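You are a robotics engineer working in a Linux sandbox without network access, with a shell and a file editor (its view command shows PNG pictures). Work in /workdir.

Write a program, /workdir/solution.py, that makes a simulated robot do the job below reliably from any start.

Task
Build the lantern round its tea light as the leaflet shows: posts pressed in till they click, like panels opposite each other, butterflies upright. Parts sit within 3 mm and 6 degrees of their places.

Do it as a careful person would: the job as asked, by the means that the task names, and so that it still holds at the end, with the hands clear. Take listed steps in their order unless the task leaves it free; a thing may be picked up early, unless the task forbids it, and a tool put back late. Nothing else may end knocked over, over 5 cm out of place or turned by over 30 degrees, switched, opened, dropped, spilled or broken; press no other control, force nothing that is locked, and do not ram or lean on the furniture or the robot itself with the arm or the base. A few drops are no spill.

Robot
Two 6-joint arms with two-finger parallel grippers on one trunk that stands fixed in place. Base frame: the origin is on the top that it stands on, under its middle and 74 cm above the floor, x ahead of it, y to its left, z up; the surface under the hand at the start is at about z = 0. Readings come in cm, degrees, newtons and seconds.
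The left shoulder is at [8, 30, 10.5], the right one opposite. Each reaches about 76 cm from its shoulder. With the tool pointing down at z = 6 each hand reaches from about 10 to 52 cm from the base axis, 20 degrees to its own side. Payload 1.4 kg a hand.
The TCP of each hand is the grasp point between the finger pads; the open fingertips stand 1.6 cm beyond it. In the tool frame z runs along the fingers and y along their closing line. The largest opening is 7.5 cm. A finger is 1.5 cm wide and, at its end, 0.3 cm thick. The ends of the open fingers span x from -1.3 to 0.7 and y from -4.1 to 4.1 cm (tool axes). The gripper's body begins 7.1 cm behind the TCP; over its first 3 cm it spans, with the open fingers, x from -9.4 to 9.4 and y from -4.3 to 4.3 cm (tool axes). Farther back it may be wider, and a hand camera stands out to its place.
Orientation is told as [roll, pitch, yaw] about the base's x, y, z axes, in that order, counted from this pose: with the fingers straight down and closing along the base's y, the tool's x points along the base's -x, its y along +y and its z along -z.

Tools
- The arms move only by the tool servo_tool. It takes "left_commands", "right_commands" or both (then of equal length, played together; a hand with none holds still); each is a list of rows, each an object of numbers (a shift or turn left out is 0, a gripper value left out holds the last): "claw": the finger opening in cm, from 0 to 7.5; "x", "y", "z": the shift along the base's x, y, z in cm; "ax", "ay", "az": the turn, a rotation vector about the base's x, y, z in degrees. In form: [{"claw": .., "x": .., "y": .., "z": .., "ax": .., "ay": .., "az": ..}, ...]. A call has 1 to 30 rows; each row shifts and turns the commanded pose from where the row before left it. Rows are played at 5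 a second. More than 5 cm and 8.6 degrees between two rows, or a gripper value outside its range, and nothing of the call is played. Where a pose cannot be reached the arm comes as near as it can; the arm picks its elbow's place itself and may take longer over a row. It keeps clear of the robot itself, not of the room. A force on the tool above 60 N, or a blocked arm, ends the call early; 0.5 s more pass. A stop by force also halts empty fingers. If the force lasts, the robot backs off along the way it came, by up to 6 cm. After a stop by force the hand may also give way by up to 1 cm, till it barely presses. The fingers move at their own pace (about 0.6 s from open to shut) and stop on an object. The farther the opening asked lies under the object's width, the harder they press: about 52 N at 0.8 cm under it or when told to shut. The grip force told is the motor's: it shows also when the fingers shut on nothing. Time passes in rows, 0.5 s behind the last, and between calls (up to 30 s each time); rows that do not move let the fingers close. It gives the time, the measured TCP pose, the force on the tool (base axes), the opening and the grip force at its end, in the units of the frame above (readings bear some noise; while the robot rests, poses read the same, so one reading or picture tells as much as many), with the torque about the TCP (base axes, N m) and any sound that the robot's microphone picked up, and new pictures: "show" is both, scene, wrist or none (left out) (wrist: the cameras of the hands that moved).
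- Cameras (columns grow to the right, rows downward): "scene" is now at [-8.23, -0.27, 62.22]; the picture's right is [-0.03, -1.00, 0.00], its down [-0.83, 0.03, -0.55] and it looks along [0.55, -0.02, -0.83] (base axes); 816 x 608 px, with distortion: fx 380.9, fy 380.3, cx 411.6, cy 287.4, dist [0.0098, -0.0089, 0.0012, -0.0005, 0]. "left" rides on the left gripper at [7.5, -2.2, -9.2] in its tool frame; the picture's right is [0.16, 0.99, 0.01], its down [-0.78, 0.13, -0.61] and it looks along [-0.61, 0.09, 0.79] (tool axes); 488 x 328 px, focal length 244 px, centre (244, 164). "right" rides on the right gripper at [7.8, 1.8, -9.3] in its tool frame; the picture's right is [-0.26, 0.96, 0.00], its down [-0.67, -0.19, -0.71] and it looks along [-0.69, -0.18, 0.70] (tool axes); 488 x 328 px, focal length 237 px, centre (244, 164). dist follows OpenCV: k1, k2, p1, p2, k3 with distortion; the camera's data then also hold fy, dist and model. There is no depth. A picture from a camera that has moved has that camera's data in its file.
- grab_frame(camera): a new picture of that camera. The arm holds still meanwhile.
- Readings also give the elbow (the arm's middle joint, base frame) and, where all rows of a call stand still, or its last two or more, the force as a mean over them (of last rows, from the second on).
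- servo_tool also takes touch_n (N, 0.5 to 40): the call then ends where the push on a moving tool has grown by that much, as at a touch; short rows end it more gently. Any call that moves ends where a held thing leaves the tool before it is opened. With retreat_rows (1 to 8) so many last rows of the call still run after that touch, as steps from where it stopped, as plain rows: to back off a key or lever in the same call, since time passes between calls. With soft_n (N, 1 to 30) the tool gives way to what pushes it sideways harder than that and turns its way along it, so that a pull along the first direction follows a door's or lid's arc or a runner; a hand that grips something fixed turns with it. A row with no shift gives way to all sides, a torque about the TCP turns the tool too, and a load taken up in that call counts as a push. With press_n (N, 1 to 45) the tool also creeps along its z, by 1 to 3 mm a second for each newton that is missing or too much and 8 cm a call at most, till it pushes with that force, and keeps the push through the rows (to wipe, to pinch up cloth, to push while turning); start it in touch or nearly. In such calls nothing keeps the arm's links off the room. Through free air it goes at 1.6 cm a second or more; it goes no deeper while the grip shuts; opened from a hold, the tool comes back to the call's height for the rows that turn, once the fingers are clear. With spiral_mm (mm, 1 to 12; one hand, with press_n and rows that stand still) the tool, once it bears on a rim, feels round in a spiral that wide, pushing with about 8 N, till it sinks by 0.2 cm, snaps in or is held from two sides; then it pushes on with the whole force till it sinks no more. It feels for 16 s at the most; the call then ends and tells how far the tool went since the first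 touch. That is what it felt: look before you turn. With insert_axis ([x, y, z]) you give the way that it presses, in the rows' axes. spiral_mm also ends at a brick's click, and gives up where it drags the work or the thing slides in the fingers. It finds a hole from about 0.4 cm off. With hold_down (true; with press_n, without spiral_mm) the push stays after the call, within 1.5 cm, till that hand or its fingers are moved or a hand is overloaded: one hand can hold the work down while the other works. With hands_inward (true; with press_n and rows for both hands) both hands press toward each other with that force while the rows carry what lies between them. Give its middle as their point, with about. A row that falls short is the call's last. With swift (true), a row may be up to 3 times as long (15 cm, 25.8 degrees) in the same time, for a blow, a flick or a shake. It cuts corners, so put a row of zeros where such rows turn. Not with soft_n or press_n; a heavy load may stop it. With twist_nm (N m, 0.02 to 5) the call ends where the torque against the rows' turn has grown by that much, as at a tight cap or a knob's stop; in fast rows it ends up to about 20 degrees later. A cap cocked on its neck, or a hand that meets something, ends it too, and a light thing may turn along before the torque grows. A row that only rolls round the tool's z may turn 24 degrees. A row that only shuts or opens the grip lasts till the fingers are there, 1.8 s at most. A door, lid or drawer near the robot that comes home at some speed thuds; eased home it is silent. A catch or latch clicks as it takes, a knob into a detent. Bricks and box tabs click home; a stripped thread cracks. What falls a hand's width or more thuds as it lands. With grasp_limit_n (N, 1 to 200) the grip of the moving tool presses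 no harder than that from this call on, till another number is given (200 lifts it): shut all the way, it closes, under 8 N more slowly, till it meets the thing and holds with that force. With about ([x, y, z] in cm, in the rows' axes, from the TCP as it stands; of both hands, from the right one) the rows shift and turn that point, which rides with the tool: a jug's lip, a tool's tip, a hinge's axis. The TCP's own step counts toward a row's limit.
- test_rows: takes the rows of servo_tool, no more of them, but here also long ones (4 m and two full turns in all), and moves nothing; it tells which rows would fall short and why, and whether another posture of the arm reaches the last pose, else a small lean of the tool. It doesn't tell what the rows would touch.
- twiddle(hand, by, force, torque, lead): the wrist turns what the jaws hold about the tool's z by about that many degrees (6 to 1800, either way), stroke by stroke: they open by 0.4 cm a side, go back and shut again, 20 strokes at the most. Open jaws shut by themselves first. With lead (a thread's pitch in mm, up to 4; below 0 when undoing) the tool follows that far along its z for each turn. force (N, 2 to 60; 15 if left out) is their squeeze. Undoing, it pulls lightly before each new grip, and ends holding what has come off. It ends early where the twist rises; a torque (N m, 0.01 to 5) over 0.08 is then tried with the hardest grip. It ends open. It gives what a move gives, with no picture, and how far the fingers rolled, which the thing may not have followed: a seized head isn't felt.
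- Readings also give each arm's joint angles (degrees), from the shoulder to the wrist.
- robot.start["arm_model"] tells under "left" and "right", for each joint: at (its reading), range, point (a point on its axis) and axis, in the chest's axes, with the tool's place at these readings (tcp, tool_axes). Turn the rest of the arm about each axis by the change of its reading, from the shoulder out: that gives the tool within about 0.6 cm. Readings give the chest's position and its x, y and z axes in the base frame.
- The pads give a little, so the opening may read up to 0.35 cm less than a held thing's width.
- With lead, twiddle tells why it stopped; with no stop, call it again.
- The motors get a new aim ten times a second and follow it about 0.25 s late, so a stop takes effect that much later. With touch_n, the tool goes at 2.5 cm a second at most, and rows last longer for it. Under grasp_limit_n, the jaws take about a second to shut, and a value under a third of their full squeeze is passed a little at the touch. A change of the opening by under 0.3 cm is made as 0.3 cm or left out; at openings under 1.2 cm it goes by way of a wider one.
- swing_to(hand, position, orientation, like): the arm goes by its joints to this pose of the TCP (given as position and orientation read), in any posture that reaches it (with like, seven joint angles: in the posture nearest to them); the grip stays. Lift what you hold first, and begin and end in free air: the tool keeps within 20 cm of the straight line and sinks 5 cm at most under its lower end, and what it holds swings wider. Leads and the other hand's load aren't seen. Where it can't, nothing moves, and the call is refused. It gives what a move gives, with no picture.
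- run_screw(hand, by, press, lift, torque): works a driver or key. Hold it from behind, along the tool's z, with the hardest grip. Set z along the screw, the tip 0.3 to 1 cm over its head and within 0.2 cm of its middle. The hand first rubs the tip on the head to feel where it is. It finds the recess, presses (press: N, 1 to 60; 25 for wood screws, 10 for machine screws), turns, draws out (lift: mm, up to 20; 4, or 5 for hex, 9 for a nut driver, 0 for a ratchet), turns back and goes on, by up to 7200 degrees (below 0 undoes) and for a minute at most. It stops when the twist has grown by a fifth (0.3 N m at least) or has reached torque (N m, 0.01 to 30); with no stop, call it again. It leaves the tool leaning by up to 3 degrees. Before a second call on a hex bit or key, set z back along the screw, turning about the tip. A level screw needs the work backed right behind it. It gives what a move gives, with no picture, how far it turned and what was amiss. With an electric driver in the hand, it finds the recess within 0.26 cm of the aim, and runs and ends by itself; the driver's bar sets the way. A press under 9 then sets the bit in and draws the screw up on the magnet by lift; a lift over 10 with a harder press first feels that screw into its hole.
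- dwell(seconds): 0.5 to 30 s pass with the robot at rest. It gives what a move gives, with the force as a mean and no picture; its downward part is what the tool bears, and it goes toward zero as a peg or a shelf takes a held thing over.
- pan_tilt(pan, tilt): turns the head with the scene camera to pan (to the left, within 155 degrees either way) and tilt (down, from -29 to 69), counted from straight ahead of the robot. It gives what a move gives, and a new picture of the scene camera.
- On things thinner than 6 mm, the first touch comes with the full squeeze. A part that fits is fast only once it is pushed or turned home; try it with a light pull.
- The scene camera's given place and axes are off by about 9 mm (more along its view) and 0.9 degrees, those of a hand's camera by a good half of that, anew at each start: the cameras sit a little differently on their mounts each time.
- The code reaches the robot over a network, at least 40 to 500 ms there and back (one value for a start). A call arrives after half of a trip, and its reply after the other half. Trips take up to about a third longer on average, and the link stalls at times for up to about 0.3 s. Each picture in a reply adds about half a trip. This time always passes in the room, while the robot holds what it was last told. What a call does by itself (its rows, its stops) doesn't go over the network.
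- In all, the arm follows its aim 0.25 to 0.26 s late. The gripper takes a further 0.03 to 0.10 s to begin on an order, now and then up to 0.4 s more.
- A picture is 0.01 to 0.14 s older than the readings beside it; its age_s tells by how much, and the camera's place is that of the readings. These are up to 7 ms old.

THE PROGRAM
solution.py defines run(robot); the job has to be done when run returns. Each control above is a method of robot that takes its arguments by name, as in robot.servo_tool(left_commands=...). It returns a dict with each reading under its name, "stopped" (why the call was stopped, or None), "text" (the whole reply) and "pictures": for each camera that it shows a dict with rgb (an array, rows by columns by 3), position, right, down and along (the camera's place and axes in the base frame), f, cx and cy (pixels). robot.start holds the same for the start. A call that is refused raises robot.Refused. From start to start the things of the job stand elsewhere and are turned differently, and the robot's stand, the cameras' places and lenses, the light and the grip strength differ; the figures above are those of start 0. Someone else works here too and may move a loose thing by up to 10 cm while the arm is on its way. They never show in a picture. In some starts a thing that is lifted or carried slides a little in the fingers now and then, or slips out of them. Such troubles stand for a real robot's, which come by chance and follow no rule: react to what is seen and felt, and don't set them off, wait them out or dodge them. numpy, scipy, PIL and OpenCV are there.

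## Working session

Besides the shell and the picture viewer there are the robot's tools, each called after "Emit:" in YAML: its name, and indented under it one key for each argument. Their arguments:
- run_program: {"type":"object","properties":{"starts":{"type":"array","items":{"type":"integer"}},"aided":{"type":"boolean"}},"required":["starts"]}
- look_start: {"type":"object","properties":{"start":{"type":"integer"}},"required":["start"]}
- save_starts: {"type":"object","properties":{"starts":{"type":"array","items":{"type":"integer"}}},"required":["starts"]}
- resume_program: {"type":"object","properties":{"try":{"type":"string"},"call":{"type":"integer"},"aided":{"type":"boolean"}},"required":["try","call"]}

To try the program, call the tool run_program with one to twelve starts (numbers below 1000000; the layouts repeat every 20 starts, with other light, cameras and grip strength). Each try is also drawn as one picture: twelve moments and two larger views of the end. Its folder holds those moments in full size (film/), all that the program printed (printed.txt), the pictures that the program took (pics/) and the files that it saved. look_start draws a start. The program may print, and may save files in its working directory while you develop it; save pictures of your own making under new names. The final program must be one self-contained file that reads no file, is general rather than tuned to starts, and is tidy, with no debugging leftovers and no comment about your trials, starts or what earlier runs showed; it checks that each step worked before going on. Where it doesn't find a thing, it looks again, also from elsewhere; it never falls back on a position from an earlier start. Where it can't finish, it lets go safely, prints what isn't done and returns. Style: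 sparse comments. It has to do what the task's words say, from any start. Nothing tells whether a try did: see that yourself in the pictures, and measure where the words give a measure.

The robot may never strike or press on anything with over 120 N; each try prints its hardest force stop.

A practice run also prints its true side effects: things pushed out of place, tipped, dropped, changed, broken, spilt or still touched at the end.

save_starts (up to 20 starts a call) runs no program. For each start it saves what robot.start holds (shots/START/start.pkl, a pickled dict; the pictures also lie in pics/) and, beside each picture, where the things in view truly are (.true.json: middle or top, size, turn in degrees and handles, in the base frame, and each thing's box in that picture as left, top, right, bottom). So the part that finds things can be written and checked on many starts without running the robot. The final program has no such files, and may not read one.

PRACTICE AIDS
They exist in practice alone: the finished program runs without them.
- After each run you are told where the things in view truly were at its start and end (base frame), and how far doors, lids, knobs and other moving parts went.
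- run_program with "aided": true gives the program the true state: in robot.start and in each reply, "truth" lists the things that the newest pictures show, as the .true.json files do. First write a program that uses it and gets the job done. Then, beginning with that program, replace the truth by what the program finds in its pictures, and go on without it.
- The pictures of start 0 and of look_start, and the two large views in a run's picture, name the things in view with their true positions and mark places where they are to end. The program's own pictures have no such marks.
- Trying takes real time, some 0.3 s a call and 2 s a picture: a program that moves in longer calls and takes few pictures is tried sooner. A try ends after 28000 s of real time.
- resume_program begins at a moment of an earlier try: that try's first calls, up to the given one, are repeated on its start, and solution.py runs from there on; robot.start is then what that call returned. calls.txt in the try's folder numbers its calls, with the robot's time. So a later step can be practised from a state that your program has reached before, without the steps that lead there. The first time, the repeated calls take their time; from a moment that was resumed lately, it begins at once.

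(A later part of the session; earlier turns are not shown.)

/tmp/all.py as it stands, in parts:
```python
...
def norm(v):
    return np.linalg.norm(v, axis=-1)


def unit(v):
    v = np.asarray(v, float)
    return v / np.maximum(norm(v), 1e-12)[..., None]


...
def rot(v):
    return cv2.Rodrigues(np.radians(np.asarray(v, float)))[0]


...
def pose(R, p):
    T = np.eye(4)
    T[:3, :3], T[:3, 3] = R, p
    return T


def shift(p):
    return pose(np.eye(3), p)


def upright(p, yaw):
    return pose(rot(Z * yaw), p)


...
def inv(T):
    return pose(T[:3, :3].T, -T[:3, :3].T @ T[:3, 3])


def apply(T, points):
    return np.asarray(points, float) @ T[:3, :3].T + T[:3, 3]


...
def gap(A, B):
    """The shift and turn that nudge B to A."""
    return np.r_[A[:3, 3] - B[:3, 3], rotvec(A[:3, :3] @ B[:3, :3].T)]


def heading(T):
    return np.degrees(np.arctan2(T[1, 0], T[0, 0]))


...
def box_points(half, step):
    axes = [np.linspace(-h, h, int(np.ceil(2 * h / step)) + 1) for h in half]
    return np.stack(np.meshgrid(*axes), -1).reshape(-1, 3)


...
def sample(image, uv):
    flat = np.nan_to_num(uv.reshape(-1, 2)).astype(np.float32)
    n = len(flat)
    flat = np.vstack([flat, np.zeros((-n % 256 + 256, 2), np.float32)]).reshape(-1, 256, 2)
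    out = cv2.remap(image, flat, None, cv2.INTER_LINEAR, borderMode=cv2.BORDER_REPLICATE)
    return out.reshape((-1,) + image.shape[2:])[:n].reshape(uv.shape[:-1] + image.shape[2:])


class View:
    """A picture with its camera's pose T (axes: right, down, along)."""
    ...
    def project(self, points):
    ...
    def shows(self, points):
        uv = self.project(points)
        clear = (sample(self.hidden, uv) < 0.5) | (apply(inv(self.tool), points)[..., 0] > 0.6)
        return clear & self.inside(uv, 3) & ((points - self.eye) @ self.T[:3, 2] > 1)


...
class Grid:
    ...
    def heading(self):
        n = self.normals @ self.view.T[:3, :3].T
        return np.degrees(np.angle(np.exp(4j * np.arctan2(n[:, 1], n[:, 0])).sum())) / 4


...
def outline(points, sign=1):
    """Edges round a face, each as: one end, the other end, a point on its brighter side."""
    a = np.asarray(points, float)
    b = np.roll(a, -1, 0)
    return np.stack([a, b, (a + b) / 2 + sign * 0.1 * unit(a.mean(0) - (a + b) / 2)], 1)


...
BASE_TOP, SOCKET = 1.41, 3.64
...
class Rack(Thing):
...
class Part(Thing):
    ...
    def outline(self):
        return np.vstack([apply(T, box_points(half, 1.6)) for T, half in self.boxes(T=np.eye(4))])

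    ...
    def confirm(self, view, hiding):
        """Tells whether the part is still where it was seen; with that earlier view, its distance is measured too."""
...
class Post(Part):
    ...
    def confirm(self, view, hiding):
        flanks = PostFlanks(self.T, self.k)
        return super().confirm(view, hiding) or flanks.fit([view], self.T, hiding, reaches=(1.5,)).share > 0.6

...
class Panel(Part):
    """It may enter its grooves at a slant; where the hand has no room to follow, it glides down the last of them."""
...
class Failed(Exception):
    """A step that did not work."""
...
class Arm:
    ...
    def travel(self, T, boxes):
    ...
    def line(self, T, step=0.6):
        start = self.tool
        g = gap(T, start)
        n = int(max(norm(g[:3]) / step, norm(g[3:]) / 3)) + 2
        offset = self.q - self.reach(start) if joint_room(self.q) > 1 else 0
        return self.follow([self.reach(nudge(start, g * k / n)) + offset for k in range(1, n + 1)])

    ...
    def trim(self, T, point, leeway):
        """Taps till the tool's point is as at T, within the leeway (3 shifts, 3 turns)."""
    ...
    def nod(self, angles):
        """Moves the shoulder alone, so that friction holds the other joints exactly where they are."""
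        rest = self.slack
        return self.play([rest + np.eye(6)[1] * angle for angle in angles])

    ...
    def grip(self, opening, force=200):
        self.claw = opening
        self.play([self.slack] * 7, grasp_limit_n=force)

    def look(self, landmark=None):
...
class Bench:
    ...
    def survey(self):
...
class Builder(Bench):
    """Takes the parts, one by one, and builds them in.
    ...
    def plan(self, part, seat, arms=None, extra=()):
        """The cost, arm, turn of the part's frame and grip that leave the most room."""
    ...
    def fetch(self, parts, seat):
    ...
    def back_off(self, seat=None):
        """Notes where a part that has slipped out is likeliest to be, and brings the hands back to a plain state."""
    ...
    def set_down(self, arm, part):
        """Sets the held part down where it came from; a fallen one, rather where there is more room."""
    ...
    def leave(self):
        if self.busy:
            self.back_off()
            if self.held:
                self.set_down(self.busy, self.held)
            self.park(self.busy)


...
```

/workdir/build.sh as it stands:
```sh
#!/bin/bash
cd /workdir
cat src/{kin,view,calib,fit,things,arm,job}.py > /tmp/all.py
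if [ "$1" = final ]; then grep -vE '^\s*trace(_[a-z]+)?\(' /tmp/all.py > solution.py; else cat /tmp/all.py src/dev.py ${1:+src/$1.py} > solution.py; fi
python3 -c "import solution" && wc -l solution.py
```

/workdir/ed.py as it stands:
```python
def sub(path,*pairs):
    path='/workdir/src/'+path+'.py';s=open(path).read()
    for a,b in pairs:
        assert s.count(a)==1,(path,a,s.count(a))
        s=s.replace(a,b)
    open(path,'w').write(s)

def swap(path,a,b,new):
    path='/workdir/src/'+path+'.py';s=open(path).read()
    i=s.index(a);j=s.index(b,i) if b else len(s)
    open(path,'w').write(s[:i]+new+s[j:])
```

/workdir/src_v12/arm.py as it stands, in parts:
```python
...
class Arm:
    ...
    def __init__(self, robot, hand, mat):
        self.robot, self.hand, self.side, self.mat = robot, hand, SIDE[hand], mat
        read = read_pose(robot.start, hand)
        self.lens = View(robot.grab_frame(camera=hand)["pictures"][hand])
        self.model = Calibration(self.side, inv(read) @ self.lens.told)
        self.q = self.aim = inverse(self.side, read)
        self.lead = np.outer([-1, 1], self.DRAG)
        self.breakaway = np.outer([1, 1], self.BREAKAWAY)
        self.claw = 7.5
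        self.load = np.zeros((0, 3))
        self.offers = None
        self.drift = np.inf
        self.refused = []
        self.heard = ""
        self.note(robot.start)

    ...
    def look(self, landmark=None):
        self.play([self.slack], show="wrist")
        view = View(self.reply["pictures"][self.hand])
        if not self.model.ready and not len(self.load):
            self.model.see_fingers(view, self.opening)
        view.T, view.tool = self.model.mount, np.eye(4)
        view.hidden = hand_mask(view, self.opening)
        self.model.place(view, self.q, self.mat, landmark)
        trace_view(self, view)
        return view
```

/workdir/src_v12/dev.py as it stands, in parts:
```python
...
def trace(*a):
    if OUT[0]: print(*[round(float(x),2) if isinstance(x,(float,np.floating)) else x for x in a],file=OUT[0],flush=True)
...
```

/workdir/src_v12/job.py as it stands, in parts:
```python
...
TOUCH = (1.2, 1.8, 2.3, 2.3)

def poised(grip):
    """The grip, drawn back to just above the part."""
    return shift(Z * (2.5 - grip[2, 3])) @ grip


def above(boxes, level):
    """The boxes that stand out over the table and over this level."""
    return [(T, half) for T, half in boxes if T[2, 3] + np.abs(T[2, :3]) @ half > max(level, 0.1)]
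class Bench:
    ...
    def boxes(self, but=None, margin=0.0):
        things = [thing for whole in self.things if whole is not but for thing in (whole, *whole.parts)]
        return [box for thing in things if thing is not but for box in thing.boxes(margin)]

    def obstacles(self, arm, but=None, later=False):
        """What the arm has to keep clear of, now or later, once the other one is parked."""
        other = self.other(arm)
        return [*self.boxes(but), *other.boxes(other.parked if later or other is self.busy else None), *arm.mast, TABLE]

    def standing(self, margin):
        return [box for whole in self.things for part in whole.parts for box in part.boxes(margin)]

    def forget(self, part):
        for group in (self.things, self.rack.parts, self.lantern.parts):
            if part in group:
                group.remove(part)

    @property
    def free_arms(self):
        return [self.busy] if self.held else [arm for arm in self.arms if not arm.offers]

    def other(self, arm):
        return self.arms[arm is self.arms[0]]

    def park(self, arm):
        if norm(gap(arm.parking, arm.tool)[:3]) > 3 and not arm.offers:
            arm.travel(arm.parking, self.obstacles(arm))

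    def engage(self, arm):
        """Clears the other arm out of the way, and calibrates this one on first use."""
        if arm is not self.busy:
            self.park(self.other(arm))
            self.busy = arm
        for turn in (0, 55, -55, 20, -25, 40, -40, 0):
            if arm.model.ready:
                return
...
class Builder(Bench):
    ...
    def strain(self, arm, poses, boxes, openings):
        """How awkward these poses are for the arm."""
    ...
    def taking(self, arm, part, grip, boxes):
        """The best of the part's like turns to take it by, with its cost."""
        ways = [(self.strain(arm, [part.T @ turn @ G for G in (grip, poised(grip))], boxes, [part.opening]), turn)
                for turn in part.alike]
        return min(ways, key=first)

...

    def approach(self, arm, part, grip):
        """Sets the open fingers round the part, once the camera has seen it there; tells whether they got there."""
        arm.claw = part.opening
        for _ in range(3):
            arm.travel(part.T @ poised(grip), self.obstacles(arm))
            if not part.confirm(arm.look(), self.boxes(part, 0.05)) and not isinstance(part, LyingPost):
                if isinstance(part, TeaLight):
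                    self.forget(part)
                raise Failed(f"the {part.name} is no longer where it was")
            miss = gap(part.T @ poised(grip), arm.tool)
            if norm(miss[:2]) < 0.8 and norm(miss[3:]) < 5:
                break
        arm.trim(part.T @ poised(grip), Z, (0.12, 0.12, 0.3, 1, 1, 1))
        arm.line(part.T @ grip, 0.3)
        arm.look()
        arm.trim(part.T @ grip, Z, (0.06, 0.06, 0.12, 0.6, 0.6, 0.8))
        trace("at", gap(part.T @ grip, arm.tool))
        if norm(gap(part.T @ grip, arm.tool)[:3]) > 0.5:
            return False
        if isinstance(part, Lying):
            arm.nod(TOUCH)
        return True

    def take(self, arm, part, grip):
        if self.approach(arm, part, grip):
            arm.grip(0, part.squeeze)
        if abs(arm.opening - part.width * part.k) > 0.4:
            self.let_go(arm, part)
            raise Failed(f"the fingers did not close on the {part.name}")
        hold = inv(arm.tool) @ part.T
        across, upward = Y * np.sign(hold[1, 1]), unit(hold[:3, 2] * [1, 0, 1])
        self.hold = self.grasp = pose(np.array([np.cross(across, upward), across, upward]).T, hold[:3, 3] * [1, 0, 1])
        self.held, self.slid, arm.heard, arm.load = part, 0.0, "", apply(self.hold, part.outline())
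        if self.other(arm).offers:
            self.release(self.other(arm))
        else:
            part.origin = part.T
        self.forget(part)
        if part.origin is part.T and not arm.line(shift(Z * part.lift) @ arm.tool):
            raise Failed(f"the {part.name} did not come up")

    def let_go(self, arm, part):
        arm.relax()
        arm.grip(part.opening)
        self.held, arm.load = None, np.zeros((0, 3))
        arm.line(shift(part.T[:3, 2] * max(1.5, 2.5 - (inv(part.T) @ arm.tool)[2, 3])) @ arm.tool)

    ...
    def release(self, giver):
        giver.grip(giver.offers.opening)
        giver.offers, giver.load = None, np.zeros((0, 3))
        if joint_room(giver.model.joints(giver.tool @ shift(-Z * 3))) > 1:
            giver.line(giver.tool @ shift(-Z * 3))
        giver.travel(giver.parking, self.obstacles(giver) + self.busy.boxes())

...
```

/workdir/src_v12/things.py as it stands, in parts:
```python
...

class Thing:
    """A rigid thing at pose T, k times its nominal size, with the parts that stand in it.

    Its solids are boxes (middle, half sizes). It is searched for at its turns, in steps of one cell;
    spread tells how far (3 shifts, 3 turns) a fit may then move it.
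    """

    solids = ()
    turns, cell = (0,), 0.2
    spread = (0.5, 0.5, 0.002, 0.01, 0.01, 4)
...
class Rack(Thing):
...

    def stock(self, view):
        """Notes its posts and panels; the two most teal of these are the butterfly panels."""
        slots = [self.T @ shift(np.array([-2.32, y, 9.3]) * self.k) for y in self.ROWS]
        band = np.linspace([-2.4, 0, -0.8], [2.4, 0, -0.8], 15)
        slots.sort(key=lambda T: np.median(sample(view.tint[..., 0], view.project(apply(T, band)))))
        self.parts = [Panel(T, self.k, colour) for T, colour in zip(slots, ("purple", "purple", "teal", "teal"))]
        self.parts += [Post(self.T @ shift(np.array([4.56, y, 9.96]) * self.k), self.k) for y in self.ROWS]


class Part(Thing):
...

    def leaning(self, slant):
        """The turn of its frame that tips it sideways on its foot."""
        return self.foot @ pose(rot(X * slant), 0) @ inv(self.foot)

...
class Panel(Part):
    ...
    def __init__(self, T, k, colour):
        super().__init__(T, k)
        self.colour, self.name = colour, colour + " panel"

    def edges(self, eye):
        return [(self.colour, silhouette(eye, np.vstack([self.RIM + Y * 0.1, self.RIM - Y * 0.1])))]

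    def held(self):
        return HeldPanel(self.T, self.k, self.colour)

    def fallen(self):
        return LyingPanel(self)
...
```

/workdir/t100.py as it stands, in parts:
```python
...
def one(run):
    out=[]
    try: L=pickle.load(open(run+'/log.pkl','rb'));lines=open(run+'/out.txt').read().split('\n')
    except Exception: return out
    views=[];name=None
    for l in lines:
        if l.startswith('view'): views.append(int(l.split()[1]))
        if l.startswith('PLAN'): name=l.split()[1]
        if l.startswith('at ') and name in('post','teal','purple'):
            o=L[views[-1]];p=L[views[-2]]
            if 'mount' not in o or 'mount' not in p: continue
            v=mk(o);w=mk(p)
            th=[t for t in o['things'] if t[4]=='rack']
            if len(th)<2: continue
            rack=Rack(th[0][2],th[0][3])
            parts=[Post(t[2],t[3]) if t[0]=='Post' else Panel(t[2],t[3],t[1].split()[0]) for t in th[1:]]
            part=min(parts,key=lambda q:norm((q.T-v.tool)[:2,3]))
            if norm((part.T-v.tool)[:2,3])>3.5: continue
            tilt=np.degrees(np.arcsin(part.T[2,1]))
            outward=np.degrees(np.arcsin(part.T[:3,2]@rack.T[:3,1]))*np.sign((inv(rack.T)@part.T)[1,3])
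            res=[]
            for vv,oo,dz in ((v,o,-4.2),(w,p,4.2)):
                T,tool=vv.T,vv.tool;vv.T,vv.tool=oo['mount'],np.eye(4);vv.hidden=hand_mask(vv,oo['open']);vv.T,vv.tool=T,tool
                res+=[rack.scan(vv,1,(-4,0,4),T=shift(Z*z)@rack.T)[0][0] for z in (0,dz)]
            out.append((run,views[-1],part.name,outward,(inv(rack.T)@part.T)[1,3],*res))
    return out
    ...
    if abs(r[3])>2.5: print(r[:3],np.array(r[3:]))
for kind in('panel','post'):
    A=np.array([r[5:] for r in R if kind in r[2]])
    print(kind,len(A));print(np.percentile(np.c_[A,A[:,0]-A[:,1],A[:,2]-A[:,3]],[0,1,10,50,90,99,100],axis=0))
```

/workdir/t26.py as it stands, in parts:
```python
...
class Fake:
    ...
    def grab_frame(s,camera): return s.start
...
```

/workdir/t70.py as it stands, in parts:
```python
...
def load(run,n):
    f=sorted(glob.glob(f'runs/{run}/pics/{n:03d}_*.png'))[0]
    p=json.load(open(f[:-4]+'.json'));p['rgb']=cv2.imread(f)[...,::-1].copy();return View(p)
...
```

```bash
cd /workdir && cat ed.py && grep -n "def box_points" -A6 src/*.py && cat > e203.py <<'EOF'
from ed import *
sub('things',
('''    def stock(self, view):
''','''    def came_along(self, before, after):
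        """Whether it has kept its place in the picture, rather than on the mat, while the camera rose."""
        points = apply(self.T, box_points([9, 11, 0], 0.4) + Z * 1.5)
        points = points[before.shows(points) & after.shows(points)]
        was = sample(before.wood, before.project(points))
        carried, stayed = (np.abs(sample(after.wood, view.project(points)) - was).sum() for view in (before, after))
        trace("ALONG", len(points), carried / max(len(points), 1), stayed / max(len(points), 1))
        return carried < stayed

    def stock(self, view):
'''),
('''    def leaning(self, slant):
''','''    @property
    def righted(self):
        """Its pose once the fingers have closed on it."""
        return self.T

    def stops(self, grip):
        """The tool's poses just above it, and round it."""
        return pose(self.righted[:3, :3], self.T[:3, 3]) @ poised(grip), self.righted @ grip

    def leaning(self, slant):
'''),
('''class Thing:
''','''def poised(grip):
    """The grip, drawn back to just above the part."""
    return shift(Z * (2.5 - grip[2, 3])) @ grip


class Thing:
'''),
('''        self.colour, self.name = colour, colour + " panel"

''','''        self.colour, self.name = colour, colour + " panel"

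    @property
    def righted(self):
        """It may lean in its slot, and would wedge there if it were drawn out so."""
        x, y, z = apply(self.T, -Z * 7.7 * self.k)
        return upright([x, y, self.T[2, 3]], heading(self.T)) if self.T[2, 2] > 0.99 and z < 2.2 else self.T

'''))
sub('job',
('''def poised(grip):
    """The grip, drawn back to just above the part."""
    return shift(Z * (2.5 - grip[2, 3])) @ grip


''',''),
('''        ways = [(self.strain(arm, [part.T @ turn @ G for G in (grip, poised(grip))], boxes, [part.opening]), turn)
                for turn in part.alike]
''','''        ways = [(self.strain(arm, part.stops(turn @ grip), boxes, [part.opening]), turn) for turn in part.alike]
'''))
swap('job','    def approach(self','    def let_go(self','''    def approach(self, arm, part, grip):
        """Sets the open fingers round the part, once the camera has seen it there; tells whether they got there."""
        arm.claw = part.opening
        for _ in range(3):
            arm.travel(part.stops(grip)[0], self.obstacles(arm))
            if not part.confirm(arm.look(), self.boxes(part, 0.05)) and not isinstance(part, LyingPost):
                if isinstance(part, TeaLight):
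                    self.forget(part)
                raise Failed(f"the {part.name} is no longer where it was")
            over, at = part.stops(grip)
            miss = gap(over, arm.tool)
            if norm(miss[:2]) < 0.8 and norm(miss[3:]) < 5:
                break
        arm.trim(over, Z, (0.12, 0.12, 0.3, 1, 1, 1))
        arm.line(at, 0.3)
        arm.look()
        arm.trim(at, Z, (0.06, 0.06, 0.12, 0.6, 0.6, 0.8))
        trace("at", gap(at, arm.tool), gap(part.righted, part.T))
        if norm(gap(at, arm.tool)[:3]) > 0.5:
            return False
        if isinstance(part, Lying):
            arm.nod(TOUCH)
        return True

    def take(self, arm, part, grip):
        if self.approach(arm, part, grip):
            arm.grip(0, part.squeeze)
        if abs(arm.opening - part.width * part.k) > 0.4:
            self.let_go(arm, part)
            raise Failed(f"the fingers did not close on the {part.name}")
        part.T = part.righted
        hold = inv(arm.tool) @ part.T
        across, upward = Y * np.sign(hold[1, 1]), unit(hold[:3, 2] * [1, 0, 1])
        self.hold = self.grasp = pose(np.array([np.cross(across, upward), across, upward]).T, hold[:3, 3] * [1, 0, 1])
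        self.held, self.slid, arm.heard, arm.load = part, 0.0, "", apply(self.hold, part.outline())
        if self.other(arm).offers:
            self.release(self.other(arm))
            self.forget(part)
        else:
            self.lift(arm, part)

    def lift(self, arm, part):
        """Lifts the part clear; should the rack come up with it, puts both down again."""
        racked, before, start = part in self.rack.parts, arm.view, arm.tool
        part.origin = part.T
        self.forget(part)
        if not arm.line(shift(Z * part.lift) @ start):
            raise Failed(f"the {part.name} did not come up")
        if racked and self.rack.came_along(before, arm.look()):
            arm.line(start, 0.3)
            self.rack.parts.append(part)
            self.let_go(arm, part)
            raise Failed(f"the {part.name} sticks in the rack")

''')
sub('arm',
('''        self.lens = View(robot''','''        self.view = self.lens = View(robot'''),
('''        view = View(self.reply["pictures"][self.hand])
''','''        view = self.view = View(self.reply["pictures"][self.hand])
'''))
EOF
python3 e203.py && diff <(cat src_v12/job.py) src/job.py | head -120 && python3 - <<'EOF'
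s=open('/workdir/t100.py').read()
a=s.index("                res+=[rack.scan");b=s.index("            out.append(")
s=s[:a]+'''            import lib;got=[];lib.trace=lambda *a:got.extend(a[1:]);rack.came_along(v,w);res=got+[(w.eye-v.eye)[2]]
'''+s[b:s.index("pan=[r")]+'''
for kind in('panel','post'):
    A=np.array([r[5:] for r in R if kind in r[2]])
    print(kind,len(A));print(np.percentile(np.c_[A,A[:,1]/A[:,2]],[0,1,10,50,90,99,100],axis=0))
'''
open('/workdir/t101.py','w').write(s.replace('Pool(6)','Pool(2)'))
EOF
python3 t101.py; python3 - <<'EOF'
import sys;sys.path.insert(0,'/workdir')
from lib import *
import lib
lib.trace=print
def ld(n):
    p=json.load(open(f'runs/046_start181/pics/{n}_left.json'));p['rgb']=cv2.imread(f'runs/046_start181/pics/{n}_left.png')[...,::-1];return View(p)
a,b,c=ld(343),ld(348),ld(338);b.T=shift(Z*4.2)@a.T
r=Rack(upright([17.9,12.3,-0.4],-78));print(r.came_along(a,b),r.came_along(a,c))
EOF
```

```text
def sub(path,*pairs):
    path='/workdir/src/'+path+'.py';s=open(path).read()
    for a,b in pairs:
        assert s.count(a)==1,(path,a,s.count(a))
        s=s.replace(a,b)
    open(path,'w').write(s)

def swap(path,a,b,new):
    path='/workdir/src/'+path+'.py';s=open(path).read()
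    i=s.index(a);j=s.index(b,i) if b else len(s)
    open(path,'w').write(s[:i]+new+s[j:])
src/kin.py:98:def box_points(half, step):
src/kin.py-99-    axes = [np.linspace(-h, h, int(np.ceil(2 * h / step)) + 1) for h in half]
src/kin.py-100-    return np.stack(np.meshgrid(*axes), -1).reshape(-1, 3)
src/kin.py-101-
src/kin.py-102-
src/kin.py-103-def clearance(points, boxes):
src/kin.py-104-    """How far each point is from the nearest box; a box is a pose with half sizes."""
8,12d7
< def poised(grip):
<     """The grip, drawn back to just above the part."""
<     return shift(Z * (2.5 - grip[2, 3])) @ grip
< 
< 
283,284c278
<         ways = [(self.strain(arm, [part.T @ turn @ G for G in (grip, poised(grip))], boxes, [part.opening]), turn)
<                 for turn in part.alike]
---
>         ways = [(self.strain(arm, part.stops(turn @ grip), boxes, [part.opening]), turn) for turn in part.alike]
322c316
<             arm.travel(part.T @ poised(grip), self.obstacles(arm))
---
>             arm.travel(part.stops(grip)[0], self.obstacles(arm))
327c321,322
<             miss = gap(part.T @ poised(grip), arm.tool)
---
>             over, at = part.stops(grip)
>             miss = gap(over, arm.tool)
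330,331c325,326
<         arm.trim(part.T @ poised(grip), Z, (0.12, 0.12, 0.3, 1, 1, 1))
<         arm.line(part.T @ grip, 0.3)
---
>         arm.trim(over, Z, (0.12, 0.12, 0.3, 1, 1, 1))
>         arm.line(at, 0.3)
333,335c328,330
<         arm.trim(part.T @ grip, Z, (0.06, 0.06, 0.12, 0.6, 0.6, 0.8))
<         trace("at", gap(part.T @ grip, arm.tool))
<         if norm(gap(part.T @ grip, arm.tool)[:3]) > 0.5:
---
>         arm.trim(at, Z, (0.06, 0.06, 0.12, 0.6, 0.6, 0.8))
>         trace("at", gap(at, arm.tool), gap(part.righted, part.T))
>         if norm(gap(at, arm.tool)[:3]) > 0.5:
346a342
>         part.T = part.righted
352a349
>             self.forget(part)
354c351,356
<             part.origin = part.T
---
>             self.lift(arm, part)
> 
>     def lift(self, arm, part):
>         """Lifts the part clear; should the rack come up with it, puts both down again."""
>         racked, before, start = part in self.rack.parts, arm.view, arm.tool
>         part.origin = part.T
356c358
<         if part.origin is part.T and not arm.line(shift(Z * part.lift) @ arm.tool):
---
>         if not arm.line(shift(Z * part.lift) @ start):
357a360,364
>         if racked and self.rack.came_along(before, arm.look()):
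>             arm.line(start, 0.3)
>             self.rack.parts.append(part)
>             self.let_go(arm, part)
>             raise Failed(f"the {part.name} sticks in the rack")
69 445
panel 173
[[ 643.     19.61    2.91    3.79    2.08]
 [ 993.04   20.39    3.06    3.89    2.29]
 [1294.6    23.04    4.58    4.17    2.92]
 [1766.     30.12    6.78    4.8     4.37]
 [2166.8    42.31   10.08    5.81    7.39]
 [2305.92   48.07   14.      6.73    8.63]
 [2400.     49.73   15.82    7.3     8.8 ]]
post 272
[[   0.      0.      0.      1.5      nan]
 [ 492.88   15.3     3.8     1.8      nan]
 [1088.     24.03    6.42    4.39     nan]
 [1546.     30.76   12.38    5.05     nan]
 [2033.1    40.58   23.06    5.39     nan]
 [2253.35   50.06   36.23    5.9      nan]
 [2300.     63.94   42.78    6.13     nan]]
ALONG 1955 15.6147585 20.605793
ALONG 1826 28.374142 9.982751
True False/workdir/t101.py:37: RuntimeWarning: invalid value encountered in divide
  print(kind,len(A));print(np.percentile(np.c_[A,A[:,1]/A[:,2]],[0,1,10,50,90,99,100],axis=0))
```

```bash
cd /workdir && python3 - <<'EOF'
import pickle,numpy as np
np.set_printoptions(precision=2,suppress=True)
R=pickle.load(open('t100.pkl','rb'))
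P=sorted([r for r in R if r[2]=='post'],key=lambda r:(r[6]+1e-9)/(r[7]+1e-9))
for r in P[:14]: print(r[:2],np.array(r[5:]),round(float((r[6]+1e-9)/(r[7]+1e-9)),2))
EOF
cat > src/wedge1.py <<'EOF'


# practice fixture: end panels are gripped leaning outward, so that the rack comes up with them
_rt=Panel.righted;WEDGE=[0.0]
def _righted(self):
    T=_rt.fget(self);rack=JOB[0].rack
    if self.origin is None and WEDGE[0]:
        s=-np.sign(T[:3,1]@(T-rack.T)[:3,3]);P=shift(-Z*7.7*self.k)
        return T@P@pose(rot(X*s*WEDGE[0]),0)@inv(P)
    return T
_lift=Builder.lift
def tell(robot,tag):
    for t in robot.grab_frame(camera='scene').get('truth',[]):
        if 'rack' in t['name']: trace('TRUE',tag,t['centre'],t['yaw'],t['tilt'])
def _lf(self,arm,part):
    tell(self.robot,'gripped')
    try: _lift(self,arm,part)
    finally: tell(self.robot,'after')
_ca=Rack.came_along
def _c(self,a,b): tell(JOB[0].robot,'lifted');return _ca(self,a,b)
Panel.righted=property(_righted);Builder.lift=_lf;Rack.came_along=_c
def _run(robot):
    b=Builder(robot);b.survey();k=b.lantern.k;tell(robot,'start')
    pans=sorted([p for p in b.rack.parts if isinstance(p,Panel)],key=lambda p:-abs((inv(b.rack.T)@p.T)[1,3]))
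    sides=[upright([0,0,0],yaw)@shift(np.array([0,SOCKET,BASE_TOP+Panel.height])*k) for yaw in (0,90,180,270)]
    for p,w in zip(pans[:3],(6,5,6)):
        seat=min(sides,key=lambda s:b.plan(p,s)[0]);WEDGE[0]=w
        for attempt in range(3):
            try:
                if attempt: b.back_off(seat)
                b.fetch([p],seat);trace('TAKEN',attempt);b.set_down(b.busy,p);tell(robot,'set down');break
            except Failed as e: trace('TROUBLE',e)
    b.leave()
EOF
./build.sh wedge1
```

```text
('runs/043_start99', 42) [1584.     31.96   34.25    5.45] 0.93
('runs/042_start19', 44) [1130.     34.07   34.19    5.18] 1.0
('runs/037_start135', 281) [0.   0.   0.   4.71] 1.0
('runs/042_start39', 41) [1690.     35.56   35.39    4.98] 1.0
('runs/027_start14', 105) [1206.     34.79   34.32    4.84] 1.01
('runs/044_start139', 42) [1904.     28.34   27.32    5.24] 1.04
('runs/041_start19', 51) [1155.     36.29   33.91    5.06] 1.07
('runs/030_start104', 46) [1761.     37.08   34.09    5.17] 1.09
('runs/028_start84', 34) [1952.     34.36   31.43    5.15] 1.09
('runs/041_start159', 43) [1820.     29.32   26.61    5.18] 1.1
('runs/042_start159', 43) [1832.     28.67   25.69    5.03] 1.12
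('runs/029_start84', 39) [1955.     36.13   31.02    5.15] 1.16
('runs/043_start153', 54) [872.    27.35  22.53   5.25] 1.21
('runs/044_start153', 50) [1225.     26.08   21.43    5.25] 1.22
2470 solution.py
```

Emit:
run_program:
  starts: [181,150,153,99]
  aided: true

```text
start 181: the program ran to its end; ended at 370 s after 211 calls; force stops 0; side effects: none; picture: runs/049_start181/film.png
truly, at the start (base frame, cm): square lantern base middle [20.6, -10.6, 0.5], turned -15.0 degrees; teal butterfly panel middle [11.7, 13.4, 4.7], turned -78.0 degrees; purple flower panel middle [15.4, 14.2, 4.7], turned -78.0 degrees; teal butterfly panel middle [19.6, 15.0, 4.7], turned -78.0 degrees; purple flower panel middle [23.3, 15.8, 4.7], turned -78.0 degrees; white wax tea light middle [22.8, -21.6, 1.3], turned 20.0 degrees; lantern roof middle [33.3, -29.6, 3.2], turned -41.0 degrees; grooved post middle [12.9, 6.6, 4.7], turned -64.0 degrees; grooved post middle [16.8, 7.4, 4.7], turned 140.0 degrees; grooved post middle [20.8, 8.3, 4.7], turned -144.0 degrees; grooved post middle [24.7, 9.1, 4.7], turned 130.0 degrees; roof board middle [27.5, -26.1, 0.1], turned -85.0 degrees; lantern leaflet middle [47.2, -4.5, 11.9], turned -72.0 degrees; panel rack middle [17.9, 12.3, 0.7], turned -78.0 degrees; pink napkin middle [37.7, -57.1, 1.1], its own corners [[34.7, -61.0, -0.4], [28.2, -56.2, -0.4], [31.6, -47.2, -0.4], [50.4, -63.1, -0.4]], 32% lying open
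truly, at the end (base frame, cm):

start 150: the program ran to its end; ended at 350 s after 194 calls; force stops 0; side effects: none; picture: runs/049_start150/film.png
truly, at the start (base frame, cm): square lantern base middle [29.3, 1.1, 0.4], turned 151.0 degrees; teal butterfly panel middle [26.0, 23.6, 4.5], turned -101.0 degrees; purple flower panel middle [29.8, 22.9, 4.5], turned -101.0 degrees; teal butterfly panel middle [33.6, 22.2, 4.5], turned -101.0 degrees; purple flower panel middle [37.4, 21.4, 4.5], turned -101.0 degrees; white wax tea light middle [20.4, -18.6, 1.2], turned 54.0 degrees; lantern roof middle [34.2, -23.1, 2.9], turned -94.0 degrees; grooved post middle [24.5, 17.1, 4.5], turned 160.0 degrees; grooved post middle [28.3, 16.4, 4.5], turned -48.0 degrees; grooved post middle [32.2, 15.6, 4.5], turned 44.0 degrees; grooved post middle [36.0, 14.9, 4.5], turned 88.0 degrees; panel rack middle [31.1, 20.4, 0.5], turned -101.0 degrees; roof board middle [28.0, -18.6, 0.0], turned -90.0 degrees; pink napkin middle [26.6, -49.9, 1.0], its own corners [[22.5, -52.5, -0.5], [18.0, -45.9, -0.5], [24.2, -38.6, -0.5], [36.6, -59.7, -0.5]], 32% lying open; lantern leaflet middle [53.4, 2.2, 11.8], turned -87.0 degrees
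truly, at the end (base frame, cm): square lantern base middle [29.3, 1.1, 0.4], turned 151.0 degrees; teal butterfly panel middle [25.6, 23.8, 4.5], turned -101.0 degrees; purple flower panel middle [29.1, 23.0, 4.4], turned -101.0 degrees; teal butterfly panel middle [33.6, 22.2, 4.4], turned -101.0 degrees; purple flower panel middle [37.4, 21.6, 4.4], turned -101.0 degrees; white wax tea light middle [20.4, -18.6, 1.2], turned 54.0 degrees; lantern roof middle [34.2, -23.1, 2.9], turned -94.0 degrees; grooved post middle [22.6, 12.4, 0.7], turned 160.0 degrees; grooved post middle [28.2, 16.5, 4.5], turned -48.0 degrees; grooved post middle [32.0, 15.8, 4.5], turned 44.0 degrees; grooved post middle [35.9, 10.2, 0.7], turned -100.0 degrees; pink napkin middle [26.6, -49.9, 1.0], its own corners [[22.5, -52.5, -0.5], [18.0, -45.9, -0.5], [24.2, -38.6, -0.5], [36.6, -59.7, -0.5]], 32% lying open; panel rack middle [30.9, 20.5, 0.5], turned -101.0 degrees; roof board middle [28.0, -18.6, 0.0], turned -90.0 degrees

start 153: the program ran to its end; ended at 348 s after 187 calls; force stops 0; side effects: none; picture: runs/049_start153/film.png
truly, at the start (base frame, cm): square lantern base middle [27.4, -2.8, 0.6], turned -76.0 degrees; teal butterfly panel middle [21.0, 21.4, 4.7], turned -67.0 degrees; purple flower panel middle [24.6, 22.9, 4.7], turned -67.0 degrees; teal butterfly panel middle [28.3, 24.4, 4.7], turned -67.0 degrees; purple flower panel middle [31.7, 25.8, 4.7], turned -67.0 degrees; white wax tea light middle [33.3, -20.4, 1.5], turned -48.0 degrees; lantern roof middle [43.1, -14.7, 3.4], turned 4.0 degrees; grooved post middle [23.6, 15.1, 4.7], turned -42.0 degrees; grooved post middle [27.2, 16.6, 4.7], turned 46.0 degrees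; grooved post middle [30.8, 18.1, 4.7], turned -136.0 degrees; grooved post middle [34.5, 19.6, 4.7], turned 55.0 degrees; roof board middle [36.9, -16.8, 0.2], turned -78.0 degrees; panel rack middle [27.3, 21.5, 0.7], turned -67.0 degrees; pink napkin middle [44.9, -47.8, 1.2], its own corners [[41.8, -51.6, -0.3], [35.4, -46.7, -0.3], [39.0, -37.8, -0.3], [57.4, -54.1, -0.3]], 32% lying open; lantern leaflet middle [58.9, 0.4, 12.3], turned -77.0 degrees
truly, at the end (base frame, cm): square lantern base middle [27.4, -2.8, 0.6], turned -76.0 degrees; teal butterfly panel middle [20.9, 22.8, 4.7], turned -66.0 degrees; purple flower panel middle [24.4, 24.1, 5.2], turned -67.0 degrees; teal butterfly panel middle [27.8, 25.9, 4.7], turned -66.0 degrees; purple flower panel middle [31.2, 26.9, 5.1], turned -66.0 degrees; white wax tea light middle [33.3, -20.4, 1.5], turned -48.0 degrees; lantern roof middle [43.1, -14.7, 3.4], turned 4.0 degrees; grooved post middle [27.4, 10.5, 0.3], turned -47.0 degrees; grooved post middle [31.1, 13.0, 0.7], turned 47.0 degrees; grooved post middle [34.1, 14.8, 0.9], turned -145.0 degrees; grooved post middle [38.1, 15.3, 0.3], turned 33.0 degrees; pink napkin middle [44.9, -47.8, 1.2], its own corners [[41.8, -51.6, -0.3], [35.4, -46.7, -0.3], [39.0, -37.8, -0.3], [57.4, -54.1, -0.3]], 32% lying open; panel rack middle [26.9, 23.0, 0.7], turned -66.0 degrees; roof board middle [36.9, -16.8, 0.2], turned -78.0 degrees

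start 99: the program ran to its end; ended at 322 s after 191 calls; force stops 0; side effects: none; picture: runs/049_start99/film.png
truly, at the start (base frame, cm): square lantern base middle [25.6, -2.0, 0.1], turned 131.0 degrees; teal butterfly panel middle [23.1, 17.2, 4.3], turned -104.0 degrees; purple flower panel middle [26.9, 16.3, 4.3], turned -104.0 degrees; teal butterfly panel middle [30.7, 15.4, 4.3], turned -104.0 degrees; purple flower panel middle [34.6, 14.4, 4.3], turned -104.0 degrees; white wax tea light middle [18.2, -26.8, 1.0], turned 145.0 degrees; lantern roof middle [28.8, -24.0, 2.9], turned 83.0 degrees; grooved post middle [21.3, 10.7, 4.3], turned 98.0 degrees; grooved post middle [25.1, 9.8, 4.3], turned 78.0 degrees; grooved post middle [28.9, 8.9, 4.3], turned -176.0 degrees; grooved post middle [32.7, 7.9, 4.3], turned -74.0 degrees; roof board middle [25.5, -23.7, -0.3], turned -97.0 degrees; lantern leaflet middle [52.1, -9.1, 12.3], turned -84.0 degrees; panel rack middle [28.1, 13.7, 0.3], turned -104.0 degrees; pink napkin middle [21.5, -56.6, 0.8], its own corners [[17.3, -59.1, -0.8], [13.0, -52.3, -0.8], [19.4, -45.2, -0.8], [31.2, -66.8, -0.8]], 32% lying open
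truly, at the end (base frame, cm): square lantern base middle [25.6, -2.0, 0.1], turned 131.0 degrees; teal butterfly panel middle [22.6, 17.6, 4.3], turned -103.0 degrees; purple flower panel middle [26.1, 16.7, 4.3], turned -103.0 degrees; teal butterfly panel middle [30.2, 15.8, 4.3], turned -103.0 degrees; purple flower panel middle [34.4, 14.8, 4.3], turned -103.0 degrees; white wax tea light middle [18.2, -26.8, 1.0], turned 145.0 degrees; lantern roof middle [28.8, -24.0, 2.9], turned 83.0 degrees; grooved post middle [20.1, 6.6, 0.5], turned -103.0 degrees; grooved post middle [23.2, 5.6, 0.5], turned 149.0 degrees; grooved post middle [31.3, 4.9, 0.6], turned -103.0 degrees; grooved post middle [32.6, 8.3, 4.3], turned -73.0 degrees; pink napkin middle [21.5, -56.6, 0.8], its own corners [[17.3, -59.1, -0.8], [13.0, -52.3, -0.8], [19.4, -45.2, -0.8], [31.2, -66.8, -0.8]], 32% lying open; roof board middle [25.5, -23.7, -0.3], turned -97.0 degrees; panel rack middle [27.8, 14.0, 0.3], turned -103.0 degrees; lantern leaflet middle [52.1, -9.1, 12.3], turned -84.0 degrees
```

```bash
cd /workdir && for s in 181 150 153 99; do echo == $s; grep -E "^(TRUE|ALONG|TROUBLE|TAKEN|PLAN|at |Traceback)" runs/049_start$s/out.txt | cut -c1-130; done
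```

```text
== 181
TRUE start [17.9, 12.3, 0.7] -78.0 0
PLAN purple panel 2.26 left [-0.42  0.   -2.83] 22.0
at [-0.03 -0.04 -0.01  0.16  0.38 -0.12] [ 0.91  0.17 -0.04 -1.26  6.77 -0.  ]
TRUE gripped [17.9, 12.3, 0.7] -78.0 0
TRUE lifted [18.0, 13.2, 4.0] -78.0 2
ALONG 1770 5.53 13.12
TRUE after [17.7, 13.7, 0.7] -78.0 0
TROUBLE the purple panel sticks in the rack
PLAN purple panel 2.24 left [-0.42  0.   -2.83] 22.0
at [-0.04  0.05  0.01  0.01  0.14 -0.07] [-0.96 -0.18  0.    1.35 -7.18 -0.02]
TRUE gripped [17.6, 13.7, 0.7] -77.0 0
TRUE lifted [17.6, 13.7, 0.7] -77.0 0
ALONG 1808 22.3 9.66
TRUE after [17.6, 13.7, 0.7] -77.0 0
TAKEN 1
TRUE set down [17.6, 13.7, 0.7] -77.0 0
PLAN teal panel 2.26 right [-0.33  0.   -2.75] 10.0
at [ 0.01  0.03  0.03 -0.51 -0.02 -0.05] [-0.23 -0.03 -0.03  0.24 -1.72 -0.  ]
TRUE gripped [17.6, 13.7, 0.7] -77.0 0
TRUE lifted [17.6, 13.7, 0.7] -77.0 0
ALONG 1511 20.87 10.72
TRUE after [17.6, 13.7, 0.7] -77.0 0
TAKEN 0
TRUE set down [17.6, 13.7, 0.7] -77.0 0
PLAN teal panel 3.53 right [-2.62  0.   -1.83] 22.0
at [-0.02 -0.03 -0.02  0.06  0.12 -0.16] [ 1.64  0.34 -0.04 -2.57 12.29  0.01]
TRUE gripped [17.7, 13.7, 0.7] -78.0 0
TRUE lifted [17.7, 13.9, 2.6] -79.0 19
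ALONG 1460 13.44 14.17
TROUBLE the teal panel sticks in the rack
PLAN teal panel 6.85 left [-2.66  0.   -1.88] 29.0
TROUBLE the teal panel is no longer where it was
PLAN teal panel 4.48 left [-2.66  0.   -1.88] 29.0
TROUBLE the teal panel is no longer where it was
== 150
TRUE start [31.1, 20.4, 0.5] -101.0 0
PLAN teal panel 1.01 left [-0.33  0.   -2.75] 10.0
at [-0.03 -0.05  0.   -0.2  -0.24 -0.09] [-1.16  0.22 -0.04 -1.67 -8.94  0.  ]
TRUE gripped [31.1, 20.4, 0.5] -101.0 0
TRUE lifted [31.1, 20.4, 0.5] -101.0 0
ALONG 2173 22.66 10.06
TRUE after [31.1, 20.4, 0.5] -101.0 0
TAKEN 0
TRUE set down [31.1, 20.4, 0.5] -101.0 0
PLAN purple panel 1.42 left [-0.33  0.   -2.75] 10.0
at [-0.    0.04 -0.06  0.04 -0.01 -0.1 ] [ 0.2  -0.04 -0.03  0.3   1.55 -0.  ]
TRUE gripped [31.1, 20.4, 0.5] -101.0 0
TRUE lifted [31.1, 20.4, 0.5] -101.0 0
ALONG 2061 22.4 9.43
TRUE after [31.1, 20.4, 0.5] -101.0 0
TAKEN 0
TRUE set down [31.1, 20.4, 0.5] -101.0 0
PLAN purple panel 1.13 left [-0.33  0.   -2.75] 10.0
at [-0.   -0.   -0.    0.1   0.53  0.02] [-1.25  0.23 -0.04 -1.77 -9.61  0.  ]
TRUE gripped [31.1, 20.4, 0.5] -101.0 0
TRUE lifted [30.9, 20.5, 0.5] -101.0 0
ALONG 2178 23.48 12.03
TRUE after [30.9, 20.5, 0.5] -101.0 0
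TAKEN 0
TRUE set down [30.9, 20.5, 0.5] -101.0 0
== 153
TRUE start [27.3, 21.5, 0.7] -67.0 0
PLAN purple panel 1.55 left [-0.38  0.   -2.79] 16.0
at [ 0.04  0.02 -0.06  0.07 -0.41 -0.01] [ 1.02  0.43 -0.04 -3.26  7.76 -0.  ]
TRUE gripped [27.2, 21.5, 0.8] -68.0 0
TRUE lifted [27.4, 22.0, 0.7] -67.0 0
ALONG 1479 22.13 15.22
TRUE after [27.4, 22.0, 0.7] -67.0 0
TAKEN 0
TRUE set down [27.4, 22.0, 0.7] -67.0 0
PLAN teal panel 1.34 left [-0.38  0.   -2.79] 16.0
at [ 0.01  0.03 -0.05  0.45  0.21  0.13] [-0.6  -0.25 -0.03  1.93 -4.56 -0.  ]
TRUE gripped [27.4, 22.0, 0.7] -67.0 0
TRUE lifted [27.4, 22.1, 0.7] -67.0 0
ALONG 1907 17.14 8.06
TRUE after [27.4, 22.1, 0.7] -67.0 0
TAKEN 0
TRUE set down [27.4, 22.1, 0.7] -67.0 0
PLAN purple panel 1.39 left [-0.38  0.   -2.79] 16.0
at [-0.04  0.01 -0.01  0.49  0.29 -0.31] [-0.73 -0.31 -0.04  2.39 -5.55  0.  ]
TRUE gripped [27.4, 22.1, 0.7] -67.0 0
TRUE lifted [26.9, 23.0, 0.7] -66.0 0
ALONG 1790 20.36 10.49
TRUE after [26.9, 23.0, 0.7] -66.0 0
TAKEN 0
TRUE set down [26.9, 23.0, 0.7] -66.0 0
== 99
TRUE start [28.1, 13.7, 0.3] -104.0 0
PLAN teal panel 1.18 left [-0.33  0.   -2.75] 10.0
at [ 0.   -0.01 -0.06  0.3   0.3   0.06] [-1.15  0.29 -0.04 -2.18 -8.78 -0.  ]
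TRUE gripped [28.1, 13.7, 0.3] -104.0 0
TRUE lifted [27.9, 13.9, 0.3] -103.0 0
ALONG 2048 24.07 12.89
TRUE after [27.9, 13.9, 0.3] -103.0 0
TAKEN 0
TRUE set down [27.9, 13.9, 0.3] -103.0 0
PLAN purple panel 1.58 left [-0.33  0.   -2.75] 10.0
at [-0.06  0.01  0.11 -0.23 -0.16 -0.08] [ 0.15 -0.02 -0.03  0.13  1.18  0.  ]
TRUE gripped [27.9, 13.9, 0.3] -103.0 0
TRUE lifted [27.9, 13.9, 0.3] -103.0 0
ALONG 1873 18.64 9.3
TRUE after [27.9, 13.9, 0.3] -103.0 0
TAKEN 0
TRUE set down [27.9, 13.9, 0.3] -103.0 0
PLAN purple panel 1.29 left [-0.33  0.   -2.75] 10.0
at [-0.04  0.02  0.04  0.35  0.31 -0.05] [-1.3   0.32 -0.04 -2.44 -9.91 -0.  ]
TRUE gripped [28.0, 13.9, 0.3] -103.0 0
TRUE lifted [27.8, 14.0, 0.3] -103.0 0
ALONG 2049 22.25 11.68
TRUE after [27.8, 14.0, 0.3] -103.0 0
TAKEN 0
TRUE set down [27.8, 14.0, 0.3] -103.0 0
```

View /workdir/runs/049_start181/film.png

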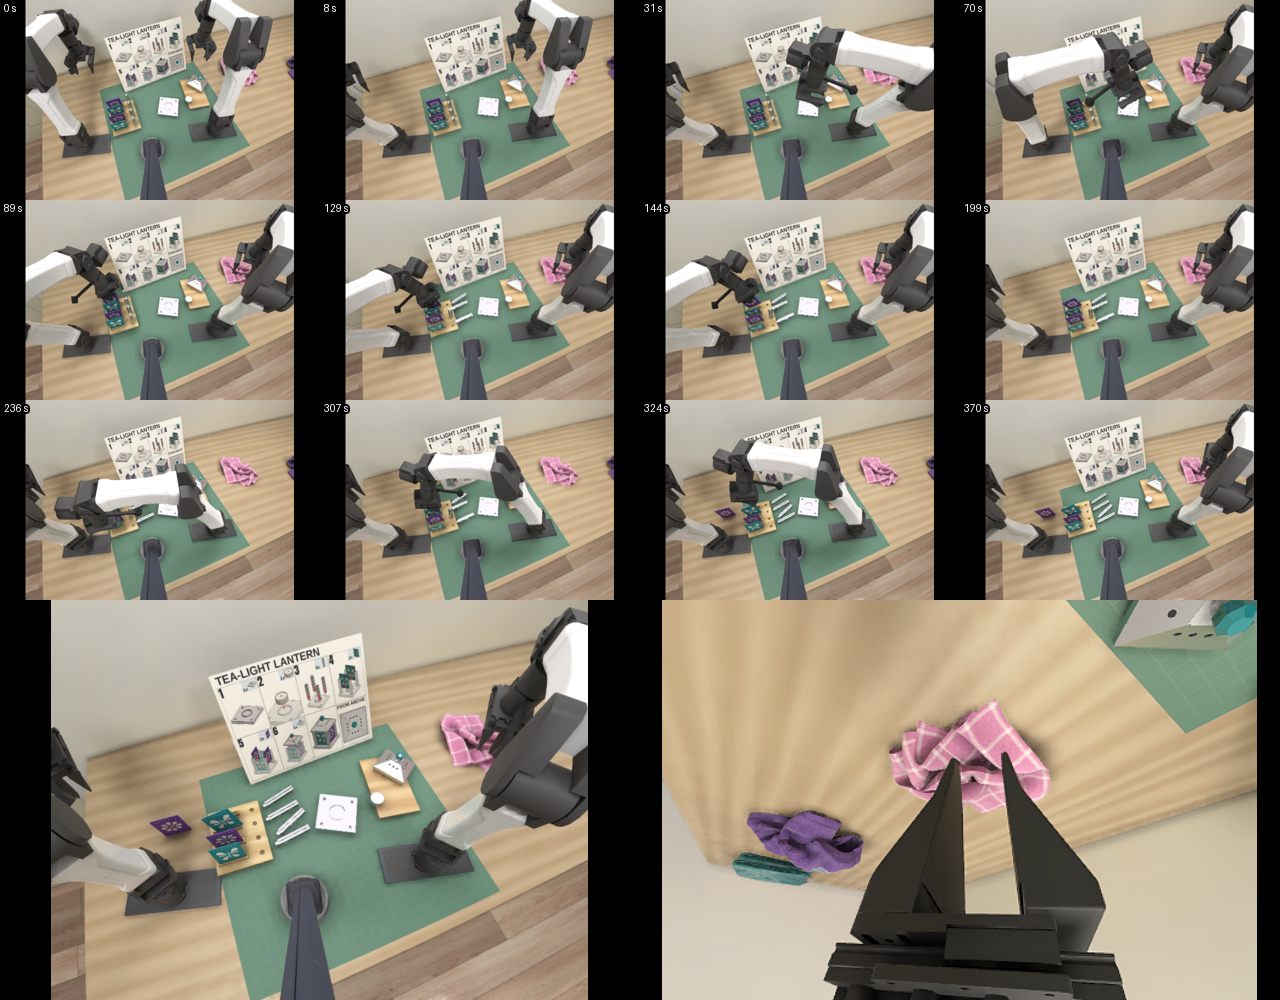

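```bash
cd /workdir && grep -n "" runs/049_start181/out.txt | sed -n '/PLAN teal panel 3.53/,$p' | cut -c1-140 | head -50; cat v1.py
```

```text
88:PLAN teal panel 3.53 right [-2.62  0.   -1.83] 22.0
89:view 33 right True 300.0
90:spot teal panel 0.93 69 [-0.07  0.36 -0.01  0.46 -1.44  0.25]
91:view 34 right True 308.1
92:at [-0.02 -0.03 -0.02  0.06  0.12 -0.16] [ 1.64  0.34 -0.04 -2.57 12.29  0.01]
93:TRUE gripped [17.7, 13.7, 0.7] -78.0 0
94:view 35 right True 315.1
95:TRUE lifted [17.7, 13.9, 2.6] -79.0 19
96:ALONG 1460 13.44 14.17
97:TROUBLE the teal panel sticks in the rack
98:view 36 right True 328.9
99:spot teal panel 0.59 51 [ 0.36  0.85  0.    2.7  -7.91 11.21]
100:play [ 1.27 -1.85  0.69 -0.58  1.33  0.  ] [-0.03  0.01  0.04  0.07  0.02 -0.02] [0.14 0.05 0.03 0.03 0.08 0.07]
101:view 37 right True 331.3
102:spot teal panel 0.6 52 [ 0.28  0.95 -0.    2.68 -8.24 10.41]
103:PLAN teal panel 6.85 left [-2.66  0.   -1.88] 29.0
104:view 38 left True 346.7
105:spot teal panel 0.34 29 [-0.03 -0.92  0.01 -0.59  1.99 -8.86]
106:TROUBLE the teal panel is no longer where it was
107:view 39 left True 353.3
108:spot teal panel 0.51 45 [-0.54  1.2   0.   -0.2   0.84 -6.07]
109:play [ 0.63  0.    0.    0.   -0.86  0.  ] [-0.09 -0.02  0.02  0.01  0.03  0.01] [0.14 0.05 0.03 0.02 0.07 0.08]
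110:view 40 left True 355.7
111:spot teal panel 0.52 46 [-0.51  1.13  0.   -0.26  1.   -5.96]
112:view 41 left True 358.4
113:spot teal panel 0.64 54 [-0.37  0.7  -0.   -0.16  0.45 -5.85]
114:PLAN teal panel 4.48 left [-2.66  0.   -1.88] 29.0
115:view 42 left True 363.3
116:spot teal panel 0.33 34 [-0.68 -0.74 -0.   -0.05  0.33  4.48]
117:TROUBLE the teal panel is no longer where it was
118:cpu 22.83
from lib import *
# usage: v1.py rundir i j k ... : montage of logged views with the models drawn in
def draw(o,k=1.6):
    v=mk(o);segs=[]
    cls={c.__name__:c for c in (Leaflet,Lantern,Rack,Post,TeaLight,Roof)}
    for c,n,T,kk,w in o['things']:
        t=Panel(T,kk,n.split()[-2]) if 'Panel' in c else cls[c.replace('Lying','')](T,kk)
        if 'Lying' in c: t=t.fallen()
        for f,e in t.edges(apply(inv(T),v.eye)/kk):
            e=apply(T,e*kk)
            segs+=[s[:2] for s in e if ((s[:2]-v.eye)@v.T[:3,2]>1).all()]
    return crop(v,(v.w/2,v.h/2),v.w/2,v.h/2,k*488/v.w,segs)
if __name__=='__main__':
    L=pickle.load(open(f'runs/{sys.argv[1]}/log.pkl','rb'))
    ims=[cv2.resize(draw(L[int(i)]),(640,430)) for i in sys.argv[2:]]
    for im,i in zip(ims,sys.argv[2:]): cv2.putText(im,i,(5,25),0,0.9,(0,255,255),2)
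    while len(ims)%2 and len(ims)>1: ims.append(ims[0]*0)
    cv2.imwrite('v/a.png',np.vstack([np.hstack(ims[i:i+2]) for i in range(0,len(ims),2)]))
```

```bash
cd /workdir && python3 v1.py 049_start181 35 36 38 39
```

```text
(no output)
```

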